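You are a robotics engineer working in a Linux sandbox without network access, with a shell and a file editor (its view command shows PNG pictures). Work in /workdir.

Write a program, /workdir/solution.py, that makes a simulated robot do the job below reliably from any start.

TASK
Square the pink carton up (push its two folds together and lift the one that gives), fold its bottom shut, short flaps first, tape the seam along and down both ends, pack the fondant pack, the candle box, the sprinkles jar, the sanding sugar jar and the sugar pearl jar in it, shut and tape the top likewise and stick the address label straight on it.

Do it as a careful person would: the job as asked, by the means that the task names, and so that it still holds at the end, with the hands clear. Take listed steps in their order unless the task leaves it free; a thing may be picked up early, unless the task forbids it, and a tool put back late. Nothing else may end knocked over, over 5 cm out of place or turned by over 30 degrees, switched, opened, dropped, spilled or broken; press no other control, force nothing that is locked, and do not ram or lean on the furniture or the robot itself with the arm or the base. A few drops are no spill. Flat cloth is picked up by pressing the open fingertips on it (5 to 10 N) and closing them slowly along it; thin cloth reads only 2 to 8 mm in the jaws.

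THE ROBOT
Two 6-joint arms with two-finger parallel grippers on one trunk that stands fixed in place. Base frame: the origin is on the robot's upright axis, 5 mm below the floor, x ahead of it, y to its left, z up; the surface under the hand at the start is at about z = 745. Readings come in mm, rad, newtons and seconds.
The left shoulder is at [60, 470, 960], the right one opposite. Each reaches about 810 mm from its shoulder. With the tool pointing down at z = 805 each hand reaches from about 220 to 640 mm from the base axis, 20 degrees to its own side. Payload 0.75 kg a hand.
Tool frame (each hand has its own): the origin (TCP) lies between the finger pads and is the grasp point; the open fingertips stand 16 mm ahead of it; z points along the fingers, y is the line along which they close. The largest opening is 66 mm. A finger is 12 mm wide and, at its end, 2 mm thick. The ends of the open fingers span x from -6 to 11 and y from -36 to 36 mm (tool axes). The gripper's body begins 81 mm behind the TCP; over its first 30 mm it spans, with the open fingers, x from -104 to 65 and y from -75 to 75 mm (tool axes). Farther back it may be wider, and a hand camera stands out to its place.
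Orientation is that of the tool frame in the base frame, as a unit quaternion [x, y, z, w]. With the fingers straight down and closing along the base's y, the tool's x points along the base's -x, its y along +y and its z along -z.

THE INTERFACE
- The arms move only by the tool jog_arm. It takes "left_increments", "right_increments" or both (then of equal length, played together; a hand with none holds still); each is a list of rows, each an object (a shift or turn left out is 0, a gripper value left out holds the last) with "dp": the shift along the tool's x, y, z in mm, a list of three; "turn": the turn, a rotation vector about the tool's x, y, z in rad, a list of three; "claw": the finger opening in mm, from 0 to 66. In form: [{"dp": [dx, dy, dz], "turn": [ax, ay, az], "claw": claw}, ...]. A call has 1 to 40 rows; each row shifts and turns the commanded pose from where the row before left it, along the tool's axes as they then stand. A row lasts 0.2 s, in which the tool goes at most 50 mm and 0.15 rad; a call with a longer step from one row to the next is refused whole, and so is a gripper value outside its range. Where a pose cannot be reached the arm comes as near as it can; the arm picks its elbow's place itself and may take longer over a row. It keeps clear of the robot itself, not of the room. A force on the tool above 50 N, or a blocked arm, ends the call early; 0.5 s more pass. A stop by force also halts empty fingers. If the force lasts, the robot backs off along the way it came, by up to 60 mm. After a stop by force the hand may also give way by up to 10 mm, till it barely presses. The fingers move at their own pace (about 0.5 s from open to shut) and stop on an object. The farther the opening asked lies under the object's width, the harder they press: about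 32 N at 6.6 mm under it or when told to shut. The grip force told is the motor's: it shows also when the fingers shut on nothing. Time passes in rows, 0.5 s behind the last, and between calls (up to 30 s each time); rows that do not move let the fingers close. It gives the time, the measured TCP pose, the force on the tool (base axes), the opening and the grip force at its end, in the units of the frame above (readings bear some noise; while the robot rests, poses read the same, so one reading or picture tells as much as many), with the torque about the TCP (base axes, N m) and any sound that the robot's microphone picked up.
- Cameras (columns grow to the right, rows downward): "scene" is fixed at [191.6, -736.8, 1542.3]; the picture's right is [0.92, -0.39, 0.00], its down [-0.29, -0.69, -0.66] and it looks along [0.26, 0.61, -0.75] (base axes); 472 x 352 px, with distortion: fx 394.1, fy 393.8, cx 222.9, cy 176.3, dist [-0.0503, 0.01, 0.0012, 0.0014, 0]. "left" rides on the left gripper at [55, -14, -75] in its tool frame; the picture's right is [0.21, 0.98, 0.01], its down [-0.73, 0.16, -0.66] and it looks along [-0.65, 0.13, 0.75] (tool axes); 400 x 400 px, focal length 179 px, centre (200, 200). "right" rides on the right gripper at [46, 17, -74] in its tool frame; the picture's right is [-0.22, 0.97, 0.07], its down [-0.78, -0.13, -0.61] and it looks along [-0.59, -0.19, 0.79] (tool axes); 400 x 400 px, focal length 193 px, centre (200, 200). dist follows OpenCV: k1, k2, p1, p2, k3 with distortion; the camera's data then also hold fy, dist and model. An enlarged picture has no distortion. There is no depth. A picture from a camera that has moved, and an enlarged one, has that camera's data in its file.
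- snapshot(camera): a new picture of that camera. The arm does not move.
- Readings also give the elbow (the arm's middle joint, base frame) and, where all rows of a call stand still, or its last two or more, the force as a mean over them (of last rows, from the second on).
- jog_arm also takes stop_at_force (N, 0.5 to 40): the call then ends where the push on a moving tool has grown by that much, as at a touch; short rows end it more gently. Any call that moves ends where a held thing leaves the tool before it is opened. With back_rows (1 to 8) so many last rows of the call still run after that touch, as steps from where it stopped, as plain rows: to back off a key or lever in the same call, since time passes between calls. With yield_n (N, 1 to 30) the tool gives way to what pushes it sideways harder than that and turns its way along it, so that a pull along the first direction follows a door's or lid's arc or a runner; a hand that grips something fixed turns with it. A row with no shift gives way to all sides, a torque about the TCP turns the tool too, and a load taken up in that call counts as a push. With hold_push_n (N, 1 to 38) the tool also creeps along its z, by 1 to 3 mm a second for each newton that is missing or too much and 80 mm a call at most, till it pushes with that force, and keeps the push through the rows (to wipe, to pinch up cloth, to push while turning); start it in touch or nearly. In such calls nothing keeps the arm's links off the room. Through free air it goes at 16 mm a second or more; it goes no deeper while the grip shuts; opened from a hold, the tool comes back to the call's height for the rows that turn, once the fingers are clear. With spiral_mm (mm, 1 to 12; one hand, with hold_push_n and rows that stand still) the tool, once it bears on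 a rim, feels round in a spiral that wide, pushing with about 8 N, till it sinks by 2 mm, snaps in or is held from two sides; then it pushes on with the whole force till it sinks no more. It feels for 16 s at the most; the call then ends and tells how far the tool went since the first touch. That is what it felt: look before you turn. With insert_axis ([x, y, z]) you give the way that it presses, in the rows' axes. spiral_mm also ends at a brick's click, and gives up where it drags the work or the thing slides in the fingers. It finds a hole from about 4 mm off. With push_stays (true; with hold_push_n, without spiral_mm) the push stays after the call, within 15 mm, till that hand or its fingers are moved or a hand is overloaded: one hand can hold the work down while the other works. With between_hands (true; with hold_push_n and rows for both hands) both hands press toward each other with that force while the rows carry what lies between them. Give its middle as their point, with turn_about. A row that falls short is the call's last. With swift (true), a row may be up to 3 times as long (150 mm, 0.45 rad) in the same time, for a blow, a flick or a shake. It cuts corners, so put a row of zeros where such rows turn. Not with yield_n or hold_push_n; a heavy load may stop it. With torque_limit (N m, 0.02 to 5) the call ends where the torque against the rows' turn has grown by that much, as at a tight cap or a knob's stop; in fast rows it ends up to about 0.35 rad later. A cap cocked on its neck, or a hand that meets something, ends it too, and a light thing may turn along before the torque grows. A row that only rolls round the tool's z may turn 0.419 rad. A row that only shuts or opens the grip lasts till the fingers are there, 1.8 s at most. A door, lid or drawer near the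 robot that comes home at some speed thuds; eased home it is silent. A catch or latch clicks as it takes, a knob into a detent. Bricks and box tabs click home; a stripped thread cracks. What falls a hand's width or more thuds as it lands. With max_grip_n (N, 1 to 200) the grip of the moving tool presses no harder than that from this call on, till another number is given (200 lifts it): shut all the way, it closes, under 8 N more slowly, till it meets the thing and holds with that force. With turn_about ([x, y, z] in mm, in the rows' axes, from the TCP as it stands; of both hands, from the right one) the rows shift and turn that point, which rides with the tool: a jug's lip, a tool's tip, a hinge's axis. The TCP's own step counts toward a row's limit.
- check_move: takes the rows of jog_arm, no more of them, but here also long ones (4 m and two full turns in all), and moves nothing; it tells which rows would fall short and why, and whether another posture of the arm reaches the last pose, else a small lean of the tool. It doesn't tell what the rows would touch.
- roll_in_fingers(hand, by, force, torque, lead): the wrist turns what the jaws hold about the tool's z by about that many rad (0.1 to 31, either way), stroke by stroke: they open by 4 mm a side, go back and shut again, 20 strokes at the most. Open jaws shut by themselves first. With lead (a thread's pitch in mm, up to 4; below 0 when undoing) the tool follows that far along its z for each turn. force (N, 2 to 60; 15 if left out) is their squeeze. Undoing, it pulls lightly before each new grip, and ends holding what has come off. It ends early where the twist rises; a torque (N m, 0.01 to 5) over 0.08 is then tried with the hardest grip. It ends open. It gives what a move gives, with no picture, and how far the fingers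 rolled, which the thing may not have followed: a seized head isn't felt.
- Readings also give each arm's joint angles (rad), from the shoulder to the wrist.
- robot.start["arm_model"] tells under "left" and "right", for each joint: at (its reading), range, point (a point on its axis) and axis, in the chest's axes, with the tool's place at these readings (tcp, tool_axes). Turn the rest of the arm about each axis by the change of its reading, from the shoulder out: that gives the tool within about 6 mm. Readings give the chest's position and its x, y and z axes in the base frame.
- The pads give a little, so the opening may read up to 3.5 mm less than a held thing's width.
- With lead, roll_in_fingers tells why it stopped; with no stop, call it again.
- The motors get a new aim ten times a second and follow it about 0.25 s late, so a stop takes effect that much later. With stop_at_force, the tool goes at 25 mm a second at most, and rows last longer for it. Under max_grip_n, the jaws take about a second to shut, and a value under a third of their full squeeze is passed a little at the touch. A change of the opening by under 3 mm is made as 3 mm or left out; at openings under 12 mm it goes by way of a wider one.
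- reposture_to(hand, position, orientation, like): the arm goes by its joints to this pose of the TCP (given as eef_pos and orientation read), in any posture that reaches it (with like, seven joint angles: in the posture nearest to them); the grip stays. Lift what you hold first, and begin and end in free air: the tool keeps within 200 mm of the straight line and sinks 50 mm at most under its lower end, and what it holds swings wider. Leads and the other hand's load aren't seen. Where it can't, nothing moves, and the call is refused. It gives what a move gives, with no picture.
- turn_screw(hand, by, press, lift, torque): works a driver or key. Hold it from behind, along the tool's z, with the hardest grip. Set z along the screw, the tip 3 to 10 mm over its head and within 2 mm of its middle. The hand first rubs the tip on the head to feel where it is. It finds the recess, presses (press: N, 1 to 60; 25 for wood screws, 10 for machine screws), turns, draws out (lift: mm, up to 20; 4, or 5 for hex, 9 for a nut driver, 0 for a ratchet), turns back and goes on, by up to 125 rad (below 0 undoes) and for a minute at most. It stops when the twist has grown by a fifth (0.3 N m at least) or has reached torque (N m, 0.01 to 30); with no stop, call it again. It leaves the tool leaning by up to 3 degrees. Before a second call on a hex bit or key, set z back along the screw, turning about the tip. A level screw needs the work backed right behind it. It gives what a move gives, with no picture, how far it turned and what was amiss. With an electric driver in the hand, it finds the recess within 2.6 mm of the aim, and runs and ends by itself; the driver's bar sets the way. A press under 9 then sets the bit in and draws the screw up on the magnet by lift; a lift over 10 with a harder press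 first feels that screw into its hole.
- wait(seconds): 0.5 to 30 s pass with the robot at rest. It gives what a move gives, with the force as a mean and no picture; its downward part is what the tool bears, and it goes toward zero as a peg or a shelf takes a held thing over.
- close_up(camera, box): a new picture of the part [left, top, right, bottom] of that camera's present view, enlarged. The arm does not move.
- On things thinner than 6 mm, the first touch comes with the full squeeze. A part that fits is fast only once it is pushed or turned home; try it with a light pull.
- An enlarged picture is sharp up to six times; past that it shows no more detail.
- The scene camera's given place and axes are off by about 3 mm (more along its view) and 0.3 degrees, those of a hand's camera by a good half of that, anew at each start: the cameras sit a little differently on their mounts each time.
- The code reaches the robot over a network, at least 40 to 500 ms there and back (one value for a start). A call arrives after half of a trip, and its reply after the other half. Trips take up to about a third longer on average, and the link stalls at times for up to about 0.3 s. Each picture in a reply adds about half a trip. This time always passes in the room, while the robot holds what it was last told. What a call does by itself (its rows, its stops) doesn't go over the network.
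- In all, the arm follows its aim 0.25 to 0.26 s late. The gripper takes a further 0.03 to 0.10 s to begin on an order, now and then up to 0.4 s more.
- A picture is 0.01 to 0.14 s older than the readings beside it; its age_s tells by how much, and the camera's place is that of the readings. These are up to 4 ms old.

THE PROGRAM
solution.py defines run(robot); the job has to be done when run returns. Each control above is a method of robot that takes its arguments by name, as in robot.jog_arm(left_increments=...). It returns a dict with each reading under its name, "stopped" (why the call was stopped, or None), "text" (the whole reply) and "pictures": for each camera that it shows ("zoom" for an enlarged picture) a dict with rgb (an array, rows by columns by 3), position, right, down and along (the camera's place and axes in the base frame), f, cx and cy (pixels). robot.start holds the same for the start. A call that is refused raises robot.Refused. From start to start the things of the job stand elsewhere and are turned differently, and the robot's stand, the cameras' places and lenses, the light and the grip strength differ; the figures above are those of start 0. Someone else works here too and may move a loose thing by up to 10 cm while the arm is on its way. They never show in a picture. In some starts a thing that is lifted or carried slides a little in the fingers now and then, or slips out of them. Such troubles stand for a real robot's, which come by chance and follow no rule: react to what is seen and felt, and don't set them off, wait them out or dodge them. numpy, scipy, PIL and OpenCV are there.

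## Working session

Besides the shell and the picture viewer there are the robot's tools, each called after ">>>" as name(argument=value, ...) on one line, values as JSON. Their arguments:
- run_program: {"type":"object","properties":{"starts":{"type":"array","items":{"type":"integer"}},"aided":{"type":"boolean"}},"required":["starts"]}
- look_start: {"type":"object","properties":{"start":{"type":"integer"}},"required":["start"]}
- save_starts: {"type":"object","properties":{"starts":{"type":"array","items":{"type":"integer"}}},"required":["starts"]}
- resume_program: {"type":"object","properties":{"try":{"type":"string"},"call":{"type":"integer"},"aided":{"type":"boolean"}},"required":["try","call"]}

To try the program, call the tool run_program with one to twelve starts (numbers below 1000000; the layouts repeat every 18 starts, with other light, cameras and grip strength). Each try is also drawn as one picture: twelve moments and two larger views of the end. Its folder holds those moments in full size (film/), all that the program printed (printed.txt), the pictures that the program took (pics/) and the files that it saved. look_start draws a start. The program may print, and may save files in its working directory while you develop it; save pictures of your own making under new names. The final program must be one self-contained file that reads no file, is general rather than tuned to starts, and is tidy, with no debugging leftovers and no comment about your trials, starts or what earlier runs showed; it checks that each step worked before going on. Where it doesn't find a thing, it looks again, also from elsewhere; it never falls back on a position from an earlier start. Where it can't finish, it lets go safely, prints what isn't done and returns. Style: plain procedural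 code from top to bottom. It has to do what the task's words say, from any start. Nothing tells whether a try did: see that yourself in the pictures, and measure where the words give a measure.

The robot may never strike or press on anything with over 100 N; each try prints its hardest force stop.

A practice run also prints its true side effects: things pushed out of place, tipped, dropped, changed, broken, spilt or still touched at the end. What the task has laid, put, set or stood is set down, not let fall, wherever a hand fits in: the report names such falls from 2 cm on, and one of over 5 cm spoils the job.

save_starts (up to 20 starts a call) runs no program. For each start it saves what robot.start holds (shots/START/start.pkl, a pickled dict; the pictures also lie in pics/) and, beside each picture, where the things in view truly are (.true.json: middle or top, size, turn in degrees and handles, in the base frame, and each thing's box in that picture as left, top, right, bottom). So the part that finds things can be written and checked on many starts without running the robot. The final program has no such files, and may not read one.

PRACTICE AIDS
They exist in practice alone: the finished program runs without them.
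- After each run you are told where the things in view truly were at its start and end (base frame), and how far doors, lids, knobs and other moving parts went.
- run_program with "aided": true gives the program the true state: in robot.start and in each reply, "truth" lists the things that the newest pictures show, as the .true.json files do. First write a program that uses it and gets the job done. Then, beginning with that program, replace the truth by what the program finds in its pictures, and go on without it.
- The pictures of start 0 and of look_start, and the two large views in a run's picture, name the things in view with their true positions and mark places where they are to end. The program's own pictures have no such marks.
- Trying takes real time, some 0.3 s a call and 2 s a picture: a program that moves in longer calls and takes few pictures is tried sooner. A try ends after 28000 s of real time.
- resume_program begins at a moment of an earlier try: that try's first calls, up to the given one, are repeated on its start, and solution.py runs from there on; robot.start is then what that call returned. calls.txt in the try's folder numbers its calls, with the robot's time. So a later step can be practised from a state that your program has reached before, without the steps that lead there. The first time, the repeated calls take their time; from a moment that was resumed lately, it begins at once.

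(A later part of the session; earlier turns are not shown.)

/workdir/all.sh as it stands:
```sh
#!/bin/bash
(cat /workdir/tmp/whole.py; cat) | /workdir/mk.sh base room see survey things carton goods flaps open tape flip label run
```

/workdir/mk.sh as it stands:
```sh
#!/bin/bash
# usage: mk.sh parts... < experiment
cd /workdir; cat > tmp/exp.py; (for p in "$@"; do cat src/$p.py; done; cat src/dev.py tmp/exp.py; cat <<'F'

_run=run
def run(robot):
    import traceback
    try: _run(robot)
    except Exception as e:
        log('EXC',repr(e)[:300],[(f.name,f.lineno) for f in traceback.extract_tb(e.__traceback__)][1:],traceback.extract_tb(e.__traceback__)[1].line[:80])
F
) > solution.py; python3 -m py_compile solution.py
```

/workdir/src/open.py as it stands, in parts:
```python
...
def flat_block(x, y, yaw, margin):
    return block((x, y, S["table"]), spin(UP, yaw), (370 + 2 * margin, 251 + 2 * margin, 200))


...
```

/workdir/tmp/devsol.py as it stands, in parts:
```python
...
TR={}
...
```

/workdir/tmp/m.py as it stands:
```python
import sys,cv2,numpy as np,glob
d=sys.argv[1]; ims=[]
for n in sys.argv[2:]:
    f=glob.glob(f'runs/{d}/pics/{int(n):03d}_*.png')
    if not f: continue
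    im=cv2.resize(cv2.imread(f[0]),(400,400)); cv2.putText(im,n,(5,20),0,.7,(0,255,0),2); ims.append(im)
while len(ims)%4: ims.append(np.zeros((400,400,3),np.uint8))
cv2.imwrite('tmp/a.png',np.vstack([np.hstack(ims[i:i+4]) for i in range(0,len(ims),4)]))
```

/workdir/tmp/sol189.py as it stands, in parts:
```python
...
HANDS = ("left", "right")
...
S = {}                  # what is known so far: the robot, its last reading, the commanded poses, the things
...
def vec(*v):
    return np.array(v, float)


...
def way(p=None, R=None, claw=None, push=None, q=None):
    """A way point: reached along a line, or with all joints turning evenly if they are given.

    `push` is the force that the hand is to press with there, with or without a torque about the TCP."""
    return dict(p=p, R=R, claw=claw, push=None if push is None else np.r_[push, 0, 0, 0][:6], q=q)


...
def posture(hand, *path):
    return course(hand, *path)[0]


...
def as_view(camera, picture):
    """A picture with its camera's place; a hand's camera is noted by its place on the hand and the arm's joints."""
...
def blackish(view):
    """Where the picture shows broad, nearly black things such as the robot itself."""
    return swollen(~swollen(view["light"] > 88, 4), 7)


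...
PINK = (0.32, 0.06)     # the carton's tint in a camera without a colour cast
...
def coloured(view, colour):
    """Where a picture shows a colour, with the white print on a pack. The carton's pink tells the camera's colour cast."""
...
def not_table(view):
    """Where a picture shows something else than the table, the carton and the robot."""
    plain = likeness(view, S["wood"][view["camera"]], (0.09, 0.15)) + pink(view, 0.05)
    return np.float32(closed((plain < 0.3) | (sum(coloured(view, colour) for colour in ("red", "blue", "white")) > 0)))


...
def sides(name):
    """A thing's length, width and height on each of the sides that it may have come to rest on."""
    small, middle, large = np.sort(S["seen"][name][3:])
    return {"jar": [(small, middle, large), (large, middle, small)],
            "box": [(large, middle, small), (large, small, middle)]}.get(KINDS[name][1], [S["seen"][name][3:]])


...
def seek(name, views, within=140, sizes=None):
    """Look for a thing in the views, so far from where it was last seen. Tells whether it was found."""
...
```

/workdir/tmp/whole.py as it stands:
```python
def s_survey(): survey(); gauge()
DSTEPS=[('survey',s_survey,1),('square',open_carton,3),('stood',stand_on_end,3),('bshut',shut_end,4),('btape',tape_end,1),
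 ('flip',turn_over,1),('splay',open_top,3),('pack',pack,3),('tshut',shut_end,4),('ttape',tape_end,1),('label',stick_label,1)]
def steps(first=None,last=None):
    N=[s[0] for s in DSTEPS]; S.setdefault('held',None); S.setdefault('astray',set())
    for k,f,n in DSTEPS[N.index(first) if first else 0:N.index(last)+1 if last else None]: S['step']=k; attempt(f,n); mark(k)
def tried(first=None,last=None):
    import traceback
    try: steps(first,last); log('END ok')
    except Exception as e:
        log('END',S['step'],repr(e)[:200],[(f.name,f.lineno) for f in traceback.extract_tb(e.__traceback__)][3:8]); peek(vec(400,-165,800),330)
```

View /workdir/tmp/a.png

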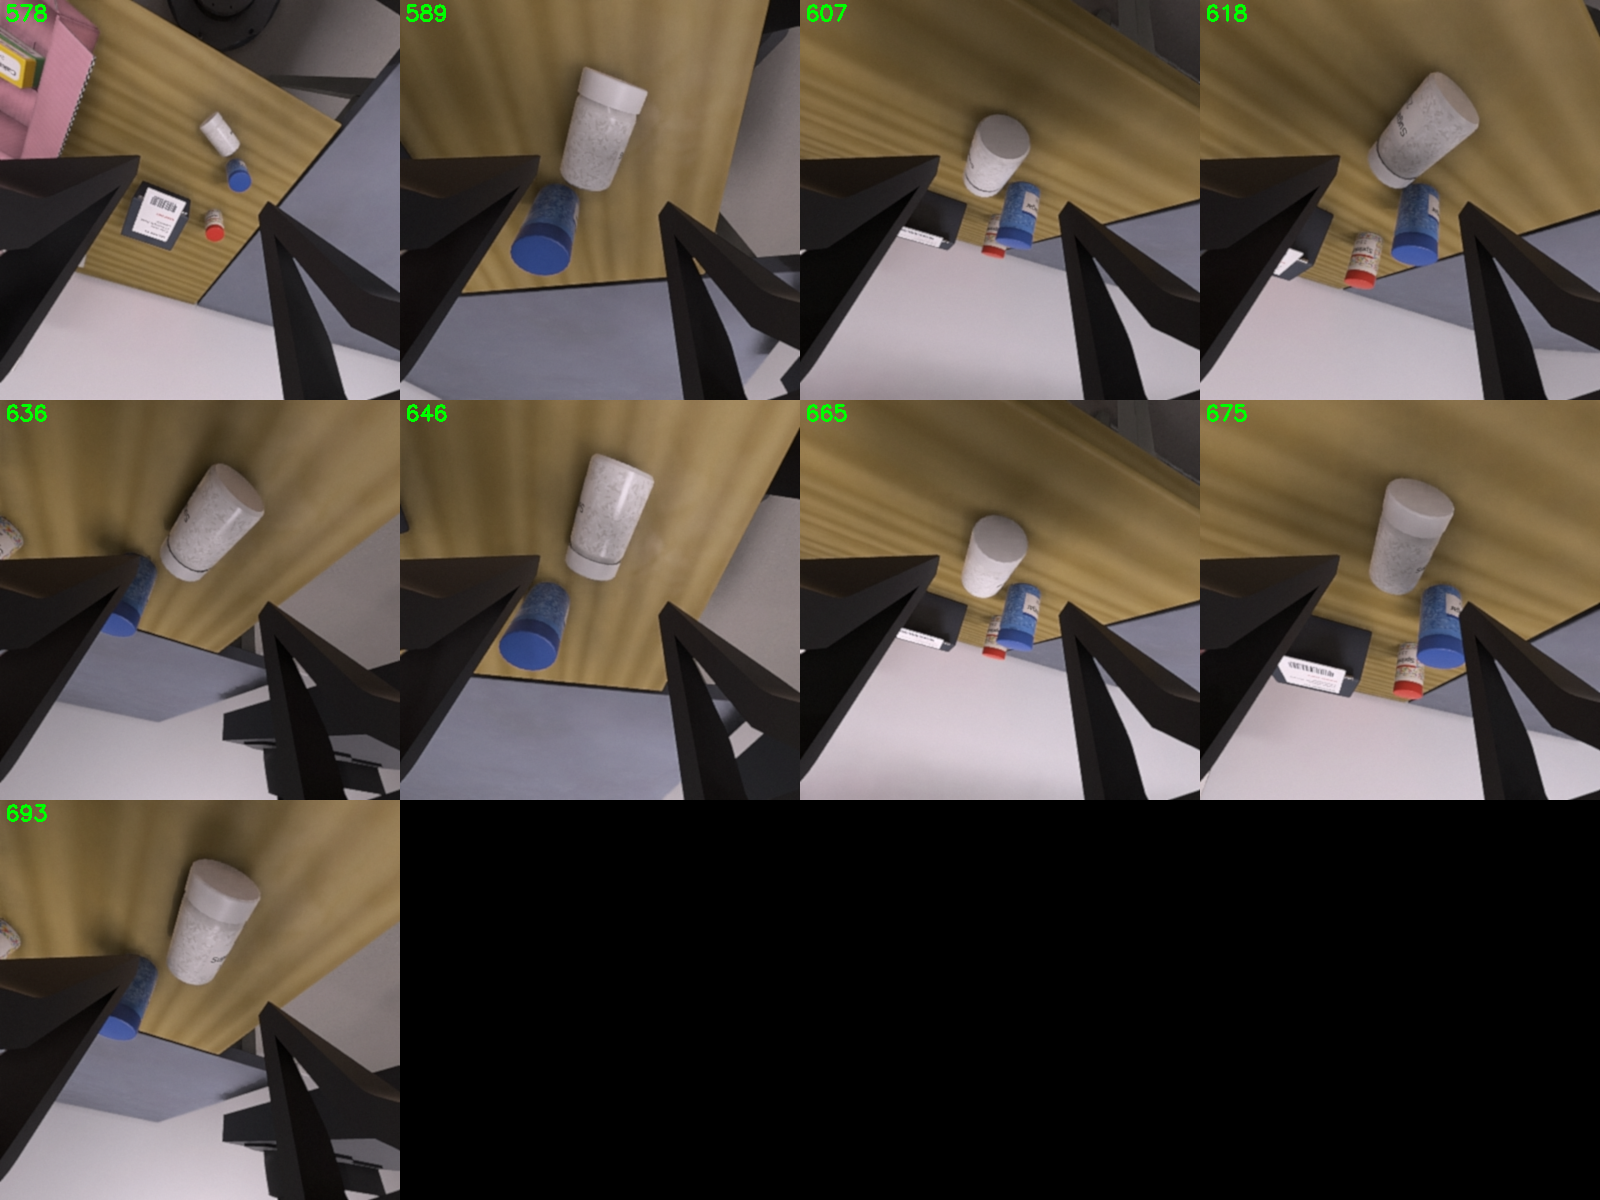

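```bash
cd /workdir && python3 tmp/m.py 189_start213 475 516 517 521 523 525 527 538 548 566 567 573
```

```text
(no output)
```

View /workdir/tmp/a.png

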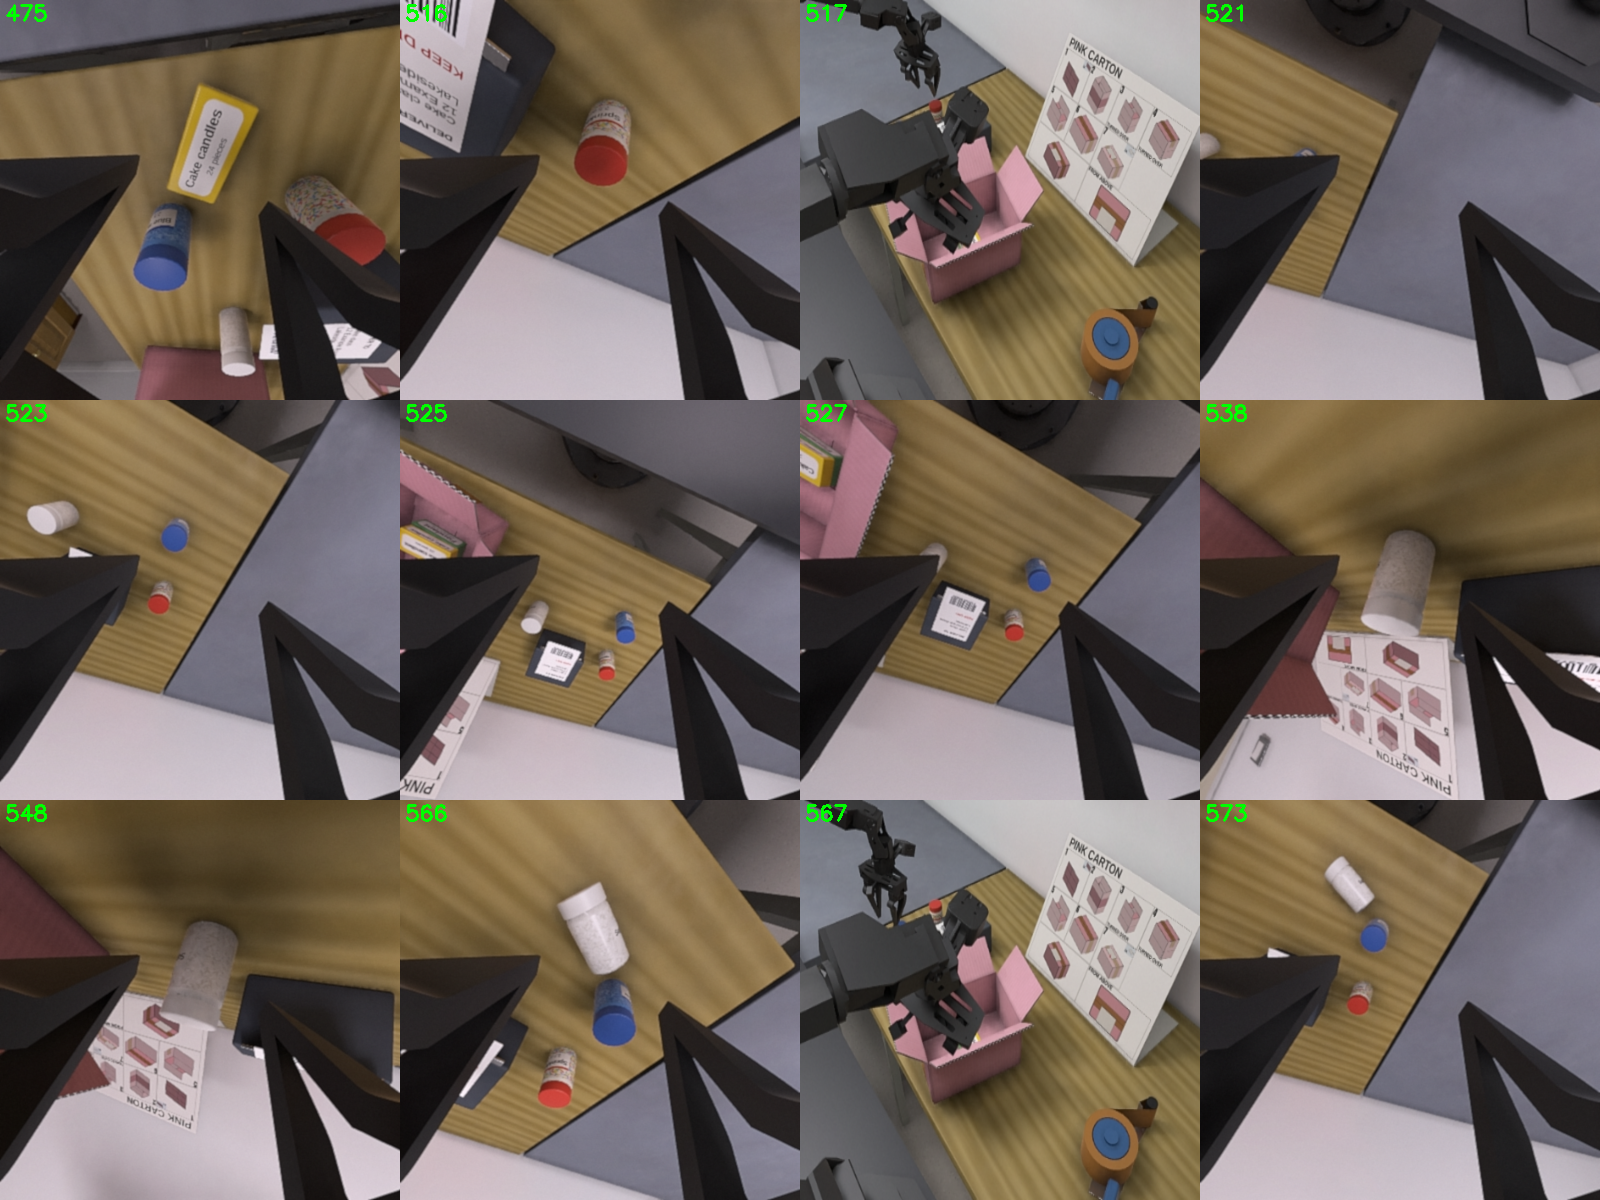

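```bash
cd /workdir && echo "def run(robot): dev_begin(robot); tried(None,'survey')" | ./all.sh; sed -n 1,143p src/see.py; cat runs/189_start213/pics/516_left.json
```

```text
# ---------------------------------------------------------------- pictures

def with_tints(view):
    """Add each pixel's brightness and its tint: red and blue against green, which shade hardly changes."""
    smooth = cv2.GaussianBlur(view["rgb"].astype(np.float32), (0, 0), 0.7)
    level = np.log(smooth + 4)
    return dict(view, smooth=smooth, tint=level[..., ::2] - level[..., 1:2], light=smooth.max(2))


def as_view(camera, picture):
    """A picture with its camera's place; a hand's camera is noted by its place on the hand and the arm's joints."""
    view = dict(camera=camera, rgb=picture["rgb"], f=picture["f"], fy=picture.get("fy", picture["f"]),
                cx=picture["cx"] - 0.5, cy=picture["cy"] - 0.5, dist=picture.get("dist"))
    p, R = np.array(picture["position"], float), np.column_stack([picture[key] for key in ("right", "down", "along")])
    if camera in HANDS:
        tcp, axes = read_pose(camera)
        p, R, view["q"] = axes.T @ (p + S["base"][camera] - tcp), axes.T @ R, joints(camera) - S["offset"][camera]
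    return placed(with_tints(dict(view, mount=(p, R))))


def placed(view):
    """The view with its camera put where the calibration says that it is."""
    camera = view["camera"]
    p, R = view["mount"][0] + S["mount"][camera][:3], rotmat(S["mount"][camera][3:]) @ view["mount"][1]
    if camera in HANDS:
        tcp, axes = arm_points(camera, view["q"] + S["offset"][camera])[2:]
        p, R = tcp + axes @ p, axes @ R
    return dict(view, eye=p, axes=R)


def snap(camera):
    return as_view(camera, S["robot"].snapshot(camera=camera)["pictures"][camera])


def enlarged(view, p, half):
    """A new picture of the part of a view that shows what lies within `half` of the point p, in that view's colours."""
    size = np.flip(view["light"].shape)
    reach = int(np.clip(half * view["f"] / np.linalg.norm(p - view["eye"]), 35, 150))
    u, v = np.clip(project(view, p), reach, size - reach).astype(int).tolist()
    picture = S["robot"].close_up(camera=view["camera"], box=[u - reach, v - reach, u + reach, v + reach])["pictures"]["zoom"]
    gain = view["rgb"][v - reach:v + reach, u - reach:u + reach].mean((0, 1)) / picture["rgb"].mean((0, 1))
    return as_view(view["camera"], dict(picture, rgb=picture["rgb"] * gain))


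def project(view, points):
    d = (points - view["eye"]) @ view["axes"]
    x, y = np.moveaxis(np.clip(d[..., :2] / np.maximum(d[..., 2:], 1), -20, 20), -1, 0)
    if view["dist"] is not None:
        k1, k2, p1, p2, k3 = view["dist"]
        r = np.minimum(x * x + y * y, 1.5)
        gain = 1 + r * (k1 + r * (k2 + r * k3))
        x, y = x * gain + 2 * p1 * x * y + p2 * (r + 2 * x * x), y * gain + p1 * (r + 2 * y * y) + 2 * p2 * x * y
    return np.stack([view["cx"] + view["f"] * x, view["cy"] + view["fy"] * y], -1)


def sample(image, pixels):
    """The image's values at a table of pixel places, NaN outside it."""
    return cv2.remap(np.asarray(image, np.float32), pixels.astype(np.float32), None, cv2.INTER_LINEAR,
                     borderValue=(np.nan,) * 4)


def looking(p, target, roll):
    """A way point from which a hand's camera sees the target in the part of its picture that the fingers leave free."""
    line = target - p
    return way(p, aim(line, x=spin(line, roll) @ vec(-1, 0, -1)) @ spin(vec(0, 1, 0), 18), 66)


def likeness(view, tint, spread):
    """For each pixel, how like its tint is to the one given: from 0 to 1."""
    return np.exp(-0.5 * (((view["tint"] - tint) / spread) ** 2).sum(2)).astype(np.float32)


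def swollen(mask, pixels):
    return cv2.dilate(mask.astype(np.uint8), np.ones((2 * pixels + 1,) * 2, np.uint8)) > 0


def blackish(view):
    """Where the picture shows broad, nearly black things such as the robot itself."""
    return swollen(~swollen(view["light"] > 88, 4), 7)


def pink(view, shade=0.0):
    """How pink each pixel is; card that stands in its own shade looks redder by `shade`."""
    return np.where(blackish(view), np.nan, likeness(view, S["pink"][view["camera"]] + (shade, 0), (0.12 + shade, 0.08)))


# ---------------------------------------------------------------- fitting shapes to pictures

def rims(faces):
    """Points along the edges of four-cornered faces."""
    t = np.linspace(0.06, 0.94, 8)[:, None]
    return faces[:, :, None] * (1 - t) + np.roll(faces, -1, 1)[:, :, None] * t


def covered(view, faces):
    """The pixels that the faces cover."""
    mask = np.zeros(view["light"].shape, np.uint8)
    for ring in project(view, np.concatenate([faces[:, :, None], rims(faces)], 2)):
        cv2.fillPoly(mask, [np.round(ring.reshape(-1, 2) * 8).astype(np.int32)], 1, shift=3)
    return mask


def agreement(views, maps, faces):
    """How much the maps show inside the faces' outline, and how much just outside it."""
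    inside, around = [[0]], [[0]]
    for view, shown in zip(views, maps):
        mask, slack = covered(view, faces) > 0, 2 + int(2 * view["f"] / np.linalg.norm(rims(faces) - view["eye"], axis=-1).min())
        inside.append(shown[mask])
        around.append(shown[swollen(mask, slack + 4) & ~swollen(mask, slack)].round())
    return np.nanmean(np.concatenate(inside)), np.nanmean(np.concatenate(around))


def outline(view, faces, shown, reach):
    """Seek the faces' outline in the map `shown`, up to `reach` pixels from where it is expected.

    Gives which of the points along the edges were found, where, and the outline's normals there."""
    pixels = project(view, rims(faces))
    along = np.gradient(pixels, axis=2)
    normal = along[..., ::-1] * (1, -1) / np.maximum(np.linalg.norm(along, axis=-1, keepdims=True), 1e-6)
    inward = project(view, 0.95 * rims(faces) + 0.05 * faces.mean(1)[:, None, None]) - pixels
    normal = (normal * np.where((normal * inward).sum(-1, keepdims=True) > 0, -1, 1)).reshape(-1, 1, 2)
    pixels = pixels.reshape(-1, 1, 2)
    free = sample(covered(view, faces), pixels + normal * vec(2.5, 4)[:, None]).sum(1) < 0.3
    side = int(4 + reach * 0.6)
    steps = 0.5 * np.arange(-2 * reach - side, 2 * reach + side + 1)
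    profile = sample(shown, pixels + normal * steps[:, None])
    means = np.lib.stride_tricks.sliding_window_view(profile, side, 1).mean(2)
    drop = np.nan_to_num(means[:, :-side - 1] - means[:, side + 1:])
    best = (drop * (1 - 0.3 * (steps[side:-side] / reach) ** 2)).argmax(1)
    found = np.flatnonzero(free & (drop[np.arange(len(best)), best] > 0.5))
    if not len(found):
        return found, np.zeros((0, 2)), np.zeros((0, 2))
    at, normal = pixels[found] + normal[found] * steps[side + best[found], None, None], normal[found]
    for _ in range(2):
        colours = np.nan_to_num(sample(view["smooth"], at + normal * np.linspace(-3, 3, 13)[:, None])) + 1
        inside, outside = colours[:, :2].mean(1), colours[:, -2:].mean(1)
        own = inside - outside * ((inside * outside).sum(1) / (outside * outside).sum(1))[:, None]
        share = np.einsum("nkc,nc->nk", colours[:, 2:-2], own) / ((own * own).sum(1, keepdims=True) + 1)
        at = at + normal * 0.5 * (np.clip(share, 0, 1) - 0.5).sum(1)[:, None, None]
    return found, at[:, 0], normal[:, 0]

{"position": [509.4, 143.1, 920.1], "right": [-0.5697, 0.8162, -0.097], "down": [0.4911, 0.4327, 0.756], "along": [0.659, 0.383, -0.6473], "f": 199.3, "cx": 200.0, "cy": 200.0, "age_s": 0.106}
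```

>>> run_program(starts=[213], aided=true)

```text
start 213: the program ran to its end; ended at 65 s after 39 calls; force stops 0; side effects: none; picture: runs/190_start213/film.png
truly, at the start (base frame, mm): fondant pack middle [389.0, 227.0, 749.0], turned 123.0 degrees; pink carton inside top [442.0, -211.0, 811.0], turned -107.0 degrees; candle box middle [366.0, 110.0, 744.0], turned 145.0 degrees; sprinkles jar middle [599.0, 181.0, 768.0], turned -33.0 degrees; sanding sugar jar middle [572.0, -86.0, 768.0], turned 169.0 degrees; sugar pearl jar middle [514.0, -95.0, 768.0], turned -19.0 degrees; address label middle [595.0, 52.0, 807.0], turned -94.0 degrees; pink carton left bottom flap middle [414.0, -166.0, 741.0], turned to 0.0 degrees (shut 90.0, open 0.0); pink carton front bottom flap middle [400.0, -199.0, 734.0], turned to 0.0 degrees (shut 90.0, open 0.0); pink carton left wall middle [495.0, -191.0, 741.0], turned to 2.0 degrees (shut 90.0, open 0.0); pink carton back bottom flap middle [356.0, -342.0, 743.0], turned to 0.0 degrees (shut 90.0, open 0.0); pink carton back wall middle [441.0, -368.0, 743.0], turned to 178.0 degrees (shut 90.0, open 0.0); pink carton right bottom flap middle [350.0, -377.0, 737.0], turned to -0.0 degrees (shut 90.0, open 0.0); pink carton left top flap middle [576.0, -215.0, 741.0], turned to 0.0 degrees (shut 90.0, open 0.0); pink carton right wall middle [431.0, -402.0, 737.0], turned to 2.0 degrees (shut 90.0, open 0.0); pink carton front top flap middle [570.0, -250.0, 734.0], turned to 0.0 degrees (shut 90.0, open 0.0)
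truly, at the end (base frame, mm): fondant pack middle [389.0, 227.0, 749.0], turned 123.0 degrees; pink carton inside top [442.0, -211.0, 811.0], turned -107.0 degrees; candle box middle [366.0, 110.0, 744.0], turned 145.0 degrees; sprinkles jar middle [599.0, 181.0, 768.0], turned -33.0 degrees; sanding sugar jar middle [572.0, -86.0, 768.0], turned 169.0 degrees; sugar pearl jar middle [514.0, -95.0, 768.0], turned -19.0 degrees; address label middle [595.0, 52.0, 807.0], turned -94.0 degrees; pink carton right bottom flap middle [350.0, -377.0, 737.0], turned to -0.0 degrees (shut 90.0, open 0.0); pink carton back bottom flap middle [356.0, -342.0, 743.0], turned to 0.0 degrees (shut 90.0, open 0.0); pink carton right wall middle [431.0, -402.0, 737.0], turned to 2.0 degrees (shut 90.0, open 0.0); pink carton back wall middle [441.0, -368.0, 743.0], turned to 178.0 degrees (shut 90.0, open 0.0); pink carton right top flap middle [512.0, -426.0, 737.0], turned to -0.0 degrees (shut 90.0, open 0.0); blue tape gun middle [473.0, -618.0, 761.0], turned 24.0 degrees; pink carton back top flap middle [526.0, -394.0, 743.0], turned to 0.0 degrees (shut 90.0, open 0.0); pink carton front bottom flap middle [400.0, -199.0, 734.0], turned to 0.0 degrees (shut 90.0, open 0.0); pink carton left bottom flap middle [414.0, -166.0, 741.0], turned to 0.0 degrees (shut 90.0, open 0.0)
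truly, parts that move: pink carton left bottom flap turns from 90 (shut) to 0 (open) degrees: 0 at the start, 0 to 0 on the way, 0 at the end; pink carton front bottom flap turns from 90 (shut) to 0 (open) degrees: 0 at the start, 0 to 0 on the way, 0 at the end; pink carton left wall turns from 90 (shut) to 0 (open) degrees: 2 at the start, 2 to 2 on the way, 2 at the end; pink carton back bottom flap turns from 90 (shut) to 0 (open) degrees: 0 at the start, 0 to 0 on the way, 0 at the end; pink carton back wall turns from 90 (shut) to 0 (open) degrees: 178 at the start, 178 to 178 on the way, 178 at the end; pink carton right bottom flap turns from 90 (shut) to 0 (open) degrees: -0 at the start, -0 to -0 on the way, -0 at the end; pink carton left top flap turns from 90 (shut) to 0 (open) degrees: 0 at the start, 0 to 0 on the way, 0 at the end; pink carton right wall turns from 90 (shut) to 0 (open) degrees: 2 at the start, 2 to 2 on the way, 2 at the end
```

```bash
cd /workdir && cat runs/190_start213/log.txt; cat > tmp/off.py <<'E'
import sys,os,pickle,json,glob
os.chdir('/workdir/tmp')
P="base room see survey things carton goods flaps open tape flip label run dev".split()
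exec(''.join(open(f'/workdir/src/{p}.py').read() for p in P))
log=print
def load(run,tag='survey'):
    n,st,tr=pickle.load(open(f'/workdir/runs/{run}/state_{tag}.pkl','rb')); S.update(st); TR.update(tr)
    class Rb: n=0
    S['robot']=Rb
    global MNT
    MNT={}
    with open(f'/workdir/runs/{run}/rec.pkl','rb') as f:
        while len(MNT)<2:
            r=pickle.load(f)
            if 'left_eef_pos' in r[3]: rd=r[3]
            for c,p in r[3]['pics'].items():
                if c in HANDS:
                    A=Rotation.from_quat(rd[c+'_orientation']).as_matrix()
                    MNT[c]=A.T@(np.array(p['position'])-rd[c+'_eef_pos']),A.T@np.column_stack([p[k] for k in('right','down','along')])
def pic(run,n):
    f=glob.glob(f'/workdir/runs/{run}/pics/{n:03d}_*.png')[0]; c=f.split('_')[-1][:-4]; p=json.load(open(f[:-3]+'json')); p['rgb']=cv2.imread(f)[:,:,::-1].copy()
    if c in HANDS:
        A=Rotation.from_matrix(np.column_stack([p[k] for k in('right','down','along')])@MNT[c][1].T); t=np.array(p['position'])-A.as_matrix()@MNT[c][0]
        q=posture(c,way(t+S['base'][c],A.as_matrix()))
        S['reading']=dict(S['reading'],**{c+'_eef_pos':t,c+'_orientation':A.as_quat(),c+'_joint angles':np.insert(q,2,0)})
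    return as_view(c,p)
E
cat > tmp/t.py <<'E'
exec(open('/workdir/tmp/off.py').read())
load('190_start213'); print(S['seen'],S['pink'],S['wood'])
R='189_start213'
vs=[pic(R,516),pic(R,517)]
print(seek('red jar',vs))
v5=[pic(R,n) for n in (521,523,525,527,529)]
print(seek('red jar',v5,2000,sides('red jar')))
print(vs[0]['tint'][165,202]-S['pink']['left']+PINK)
cv2.imwrite('a.png',np.vstack([np.hstack([cv2.resize(v['rgb'][:,:,::-1],(400,400)) for v in vs+v5[1:3]]),np.hstack([cv2.resize(np.uint8(np.dstack([coloured(v,'red')*255]*3)),(400,400)) for v in vs+v5[1:3]])]))
E
python3 tmp/t.py
```

```text
[1] restate left [0 0 0 0 0 0] [-1 -4 -2  0  0 -1]
[2] restate right [0 0 0 0 0 0] [ 0 -5 -2  0  0  0]
calibration 0.96 0.0
gauge [ 3.7  1.2 -0.4]
MARK survey call 39 t 63.0 17:49:37
END ok
{'leaflet': array([ 754.6, -333.2,   -1.7,   40. ,  420. ,    2. ]), 'label': array([599.1,  52.8,  -3.4, 114. ,  76. ,  75.2]), 'gun': array([ 399.6, -671.5,   25.7,  128. ,   20. ,   43.5]), 'fondant pack': array([393.6, 228.2, -57. ,  77.6,  45.9,  33.5]), 'candle box': array([370.9, 110.3, -34.7,  80.8,  42.4,  20.4]), 'red jar': array([603. , 181.4,  90. ,  38.8,  38.8,  72.3]), 'blue jar': array([576.4, -85.3, -90. ,  40.1,  40.1,  70.6]), 'white jar': array([518.7, -94.4, -90. ,  41.9,  41.9,  70.3])} {'scene': array([0.3, 0.1], dtype=float32), 'left': array([0.4, 0.1], dtype=float32), 'right': array([0.3, 0.1], dtype=float32)} {'scene': array([ 0.1, -0.4], dtype=float32), 'left': array([ 0.2, -0.4], dtype=float32), 'right': array([ 0.2, -0.4], dtype=float32)}
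[0] seen red jar [602. 179. -90.] err [-0.8 -3.   0. ] sc 0.77 [0.1 0.1] jar 0.71 0.00
True
[0] seen red jar [603. 182. -90.] err [ 0.5 -0.7  0. ] sc 0.81 [0.2 0.1] jar 0.51 0.00
[0] seen red jar [482. 184.  37.] err [-121.     1.9    0. ] sc 0.73 [0.2 0.2] lying jar 0.55 0.05
True
[ 1.  -0.2]
```

View /workdir/tmp/a.png

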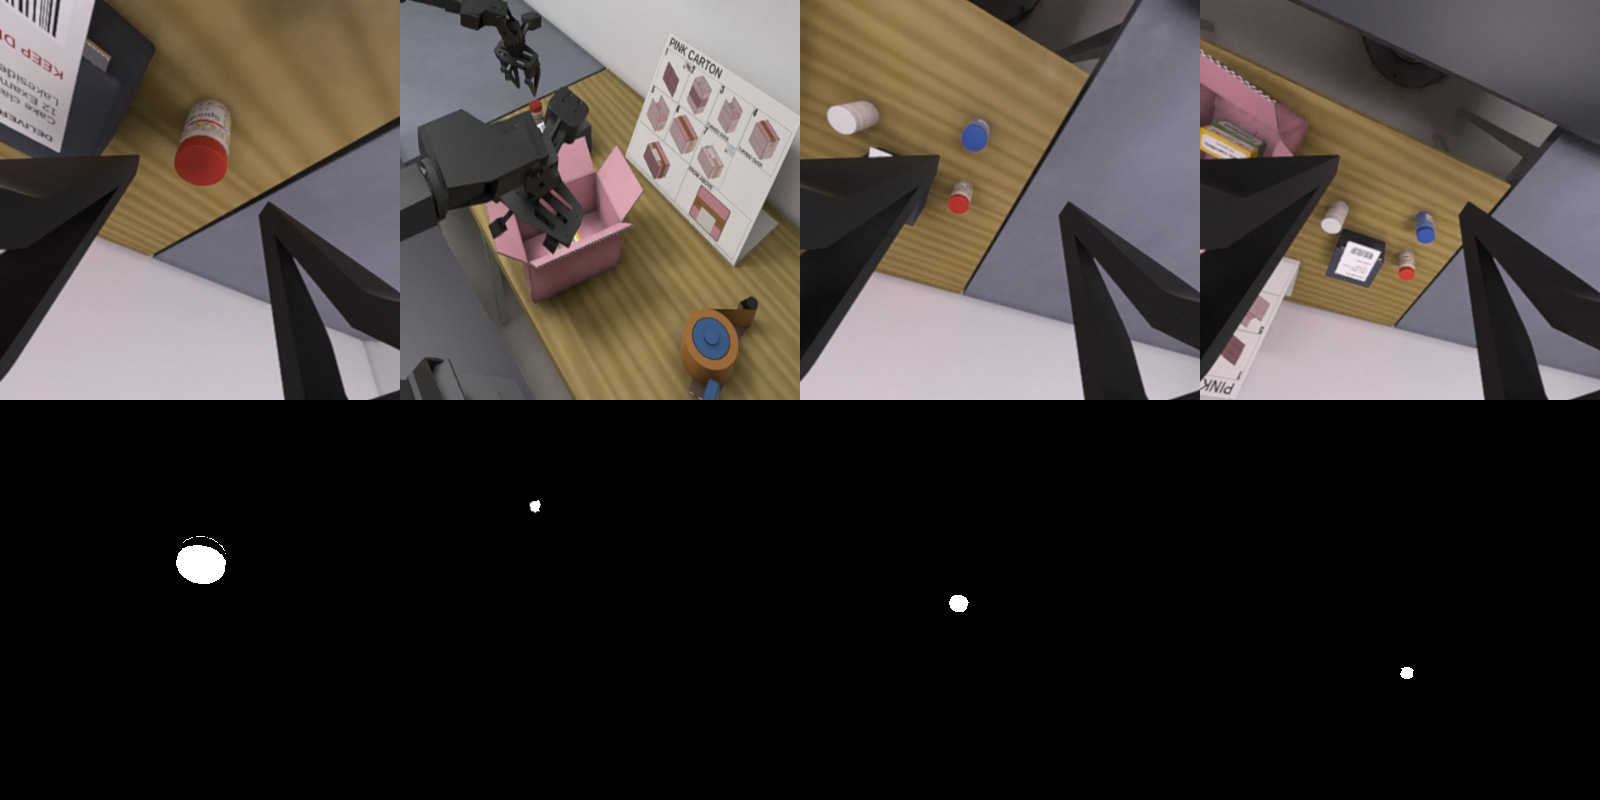

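```bash
cd /workdir && ls runs/189_start213/pics | grep -E "png" | sort -n | awk -F_ '$1>36 && $1<470' | sed 's/.png//' | tr '\n' ' '
```

```text
037_right 039_left 041_right 044_left 045_right 048_left 049_right 050_scene 056_right 057_scene 062_left 066_left 068_left 071_left 073_scene 078_right 079_scene 091_left 092_right 093_scene 094_left 095_right 096_scene 104_left 106_right 107_scene 108_left 109_right 110_scene 113_left 114_scene 126_left 127_right 128_scene 129_left 130_right 131_scene 139_left 140_right 141_scene 142_left 143_right 144_scene 145_left 146_right 147_scene 148_left 149_right 150_scene 157_left 158_right 159_scene 160_left 161_right 162_scene 165_left 166_scene 167_zoom 178_left 179_right 180_scene 181_left 182_right 183_scene 204_left 205_right 207_scene 208_left 209_right 210_scene 218_left 219_right 220_scene 222_left 223_right 224_scene 229_left 230_right 232_scene 237_left 238_right 239_scene 257_left 258_right 259_scene 264_left 265_right 266_scene 269_left 270_right 271_scene 277_left 278_right 279_scene 282_right 283_scene 288_right 304_right 306_right 319_right 321_right 323_right 325_right 327_right 329_right 331_right 340_left 341_right 342_scene 344_right 346_right 349_left 350_right 351_scene 360_left 361_right 362_scene 364_left 365_right 366_scene 373_left 374_right 375_scene 381_left 382_right 383_scene 390_left 391_right 392_scene 399_left 400_right 401_scene 408_left 409_right 410_scene 415_left 416_right 417_scene 419_left 420_right 421_scene 426_left 427_right 428_scene 433_left 434_scene 435_zoom 446_left 447_right 448_scene 451_right 452_scene 453_zoom 464_left 465_right 466_scene 467_right 469_left 
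```

```bash
cd /workdir && python3 tmp/m.py 189_start213 50 56 57 62 66 68 71 73 78 93 113 128
```

```text
(no output)
```

View /workdir/tmp/a.png

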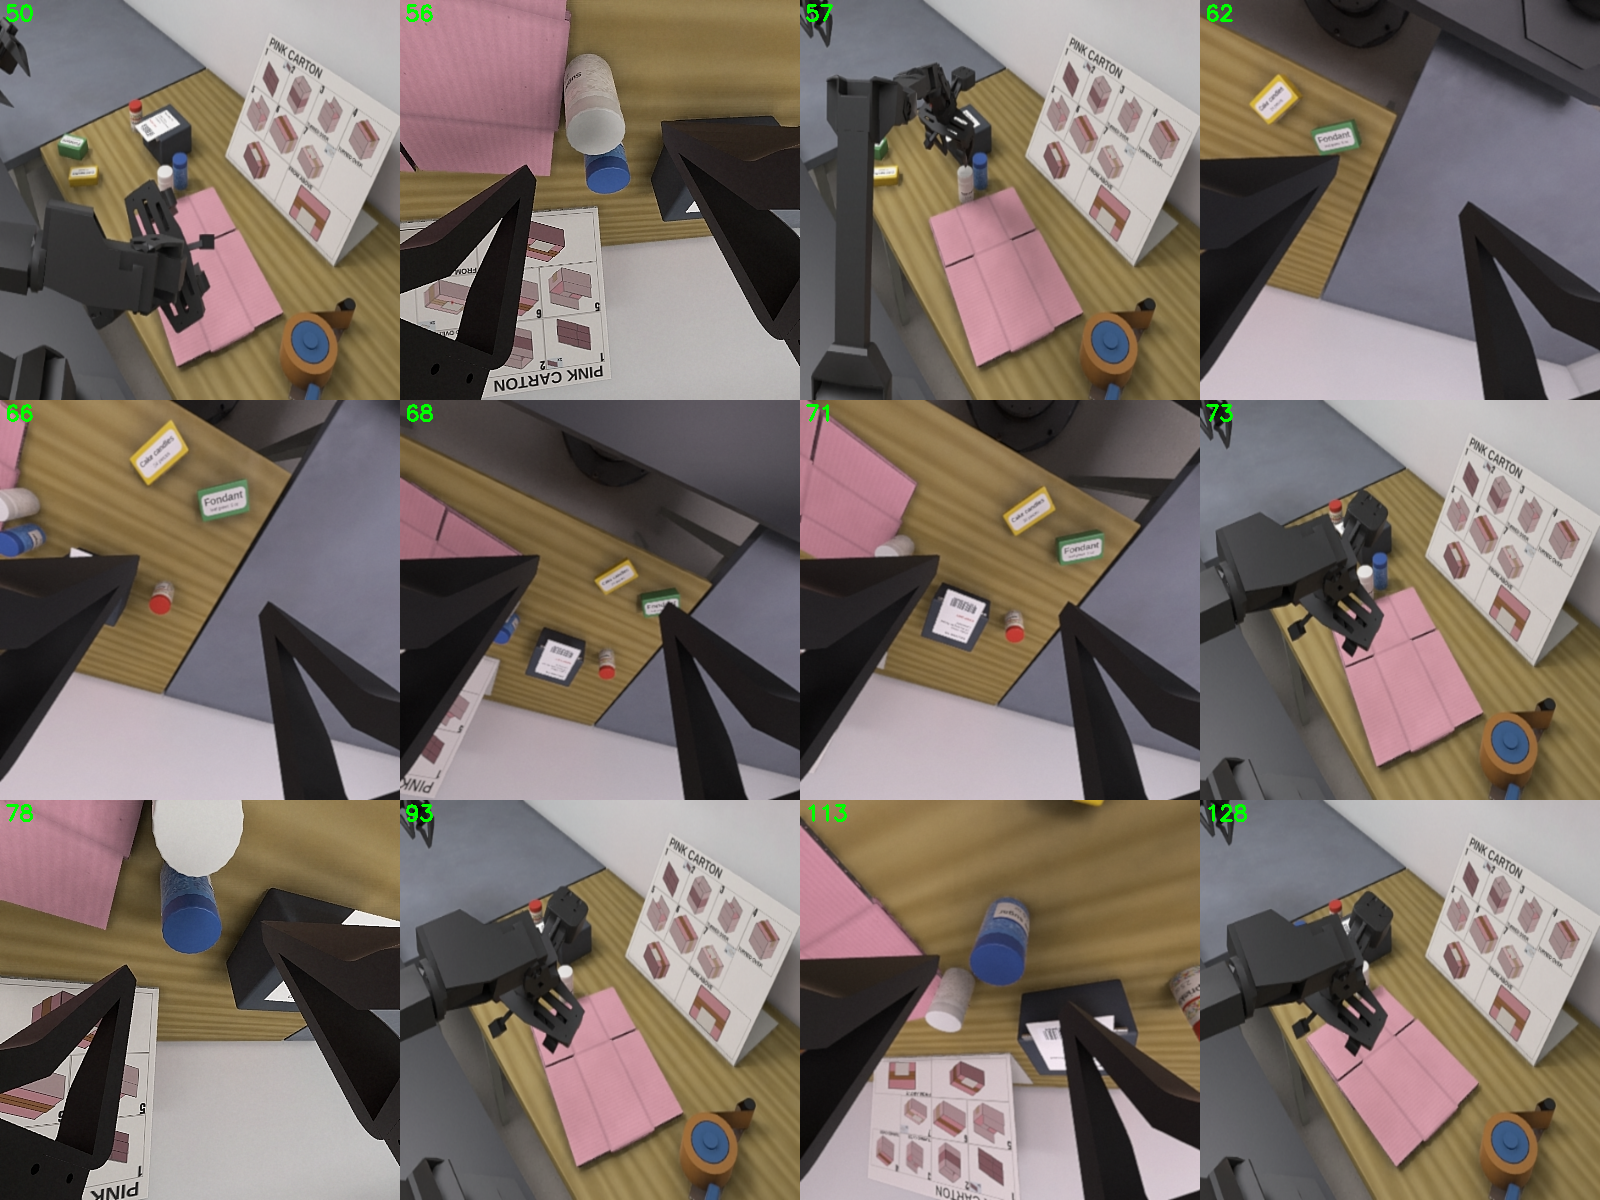

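```bash
cd /workdir && cat > tmp/t.py <<'E'
exec(open('/workdir/tmp/off.py').read())
load('190_start213'); print(S['bright'])
S["carton blocks"]=[dict(flat_block(*S["flat"], 0), size=vec(370, 251, 24))]
R='189_start213'
vs=[pic(R,56),pic(R,57)]
print(seek('white jar',vs))
v5=[pic(R,n) for n in (62,66,68,71,73)]
print(seek('white jar',v5,2000,sides('white jar')))
np.set_printoptions(precision=2)
print(vs[0]['tint'][130,195]-S['pink']['right']+PINK,vs[0]['light'][130,195])
cv2.imwrite('a.png',np.vstack([np.hstack([cv2.resize(v['rgb'][:,:,::-1],(400,400)) for v in vs[:1]+v5[1:4]]),np.hstack([cv2.resize(np.uint8(np.dstack([coloured(v,'white')*255,not_table(v)*155,blackish(v)*100])),(400,400)) for v in vs[:1]+v5[1:4]])]))
E
python3 tmp/t.py; cat src/room.py; grep -h "seen white jar" runs/1[6-8]?_*/log.txt | awk '{for(i=1;i<=NF;i++) if($i=="sc") print $(i+1),$(NF-3)=="lying"?"L":"S",$(NF-1),$NF}' | grep S | sort -n | awk 'NR<=25 || NR%10==0' | tr '\n' '|'
```

```text
{'scene': np.float32(205.35043), 'left': np.float32(189.63799), 'right': np.float32(184.97928)}
[0] seen white jar [518. -95. -90.] err [ 0.8 -1.2  0. ] sc 0.35 [0.1 0.1] jar 0.47 0.07
False
[0] seen white jar [519. -94. -90.] err [ 1.5 -0.6  0. ] sc 0.61 [0.2 0.2] jar 0.49 0.09
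[0] seen white jar [620. 190.  23.] err [102.2 283.5   0. ] sc 0.62 [0.4 0.2] lying jar 0.58 0.07
lid [   nan  -64.6 -126.4 -119.9    nan] [  nan -30.3 -26.3 -24.9   nan]
True
[ 0.02 -0.05] 136.12802


# ---------------------------------------------------------------- room for the hands

def block(centre, axes, size, round=False):
    return dict(centre=np.array(centre, float), axes=axes, size=np.array(size, float), round=round)


PLATFORM = block((0, 0, 783), np.eye(3), (356, 1200, 100))      # that the arms stand on
BODY = [PLATFORM] + [block((60, 470 * side, 880), np.eye(3), (226, 226, 110), True) for side in SIDE.values()]


def gaps(points, blocks):
    """The distance from each point to the nearest of the blocks, below zero inside one."""
    least = np.full(points.shape[:-1], 1000.0)
    for b in blocks:
        local = np.abs((points - b["centre"]) @ b["axes"])
        if b["round"]:
            local[..., 0], local[..., 1] = np.hypot(local[..., 0], local[..., 1]), 0
        out = local - b["size"] / 2
        least = np.minimum(least, np.linalg.norm(np.maximum(out, 0), axis=-1) + np.minimum(out.max(-1), 0))
    return least


def lattice(*spans):
    return np.stack(np.meshgrid(*[np.linspace(*span) for span in spans]), -1).reshape(-1, len(spans))


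def footprint(thing):
    ring = np.array([heading(deg) for deg in range(0, 360, 15)])
    ring = ring / (1 if thing["round"] else np.abs(ring).max(1)[:, None])
    return thing["centre"] + (np.vstack([ring, ring + UP]) * thing["size"] / 2) @ thing["axes"].T


FINGERS = lattice((-1, 1, 3), (-1, 1, 2), (0, 1, 7)).T
GRIPPER = np.vstack([lattice((-25, 25, 2), (-75, 75, 9), (-111, -81, 3)), lattice((40, 65, 2), (-30, 30, 4), (-100, -70, 3)),
                     lattice((-111, -60, 4), (-21, 21, 3), (-140, -96, 3)), lattice((-35, 35, 3), (-35, 35, 3), (-200, -120, 4))])


def hand_points(p, R, claw):
    u, v, t = FINGERS
    fingers = np.column_stack([u * (7 + 23 * t), v * (claw / 2 + 2 + 19 * np.minimum(1.8 * t, 1)), TIP - 97 * t])
    return p + np.vstack([fingers, GRIPPER]) @ R.T


def stretch(hand, p, R):
    return np.linalg.norm(p - HAND * R[:, 2] - vec(60, 470 * SIDE[hand], 960) - S["base"][hand])


def reaches(hand, *path, most=592):
    """Whether the arm gets along a path with room in its joints, its elbow and its wrist never straight."""
    if max(stretch(hand, w["p"], w["R"]) for w in path) > most:
        return False
    try:
        steps = course(hand, *path)
    except Failed:
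        return False
    return joint_room(steps) > 0.08 and steps[:, 4].min() > 0.2


def obstacles(but=None):
    return [b for name, b in S["things"].items() if name != but] + S["carton blocks"] + BODY
0.39 S 0.41 0.11|0.56 S 0.49 0.07|0.58 S 0.56 0.00|0.60 S 0.76 0.18|0.61 S 0.75 0.19|0.62 S 0.62 0.00|0.64 S 0.84 0.10|0.64 S 0.94 0.13|0.67 S 0.83 0.03|0.70 S 0.82 0.00|0.70 S 0.84 0.00|0.70 S 0.84 0.04|0.70 S 0.87 0.02|0.70 S 0.89 0.13|0.70 S 0.92 0.12|0.71 S 0.83 0.00|0.72 S 0.69 0.00|0.72 S 0.73 0.00|0.73 S 0.86 0.04|0.73 S 0.92 0.05|0.73 S 0.95 0.04|0.74 S 0.63 0.00|0.74 S 0.84 0.00|0.74 S 0.89 0.04|0.74 S 0.92 0.02|0.76 S 0.89 0.06|0.78 S 0.87 0.00|
```

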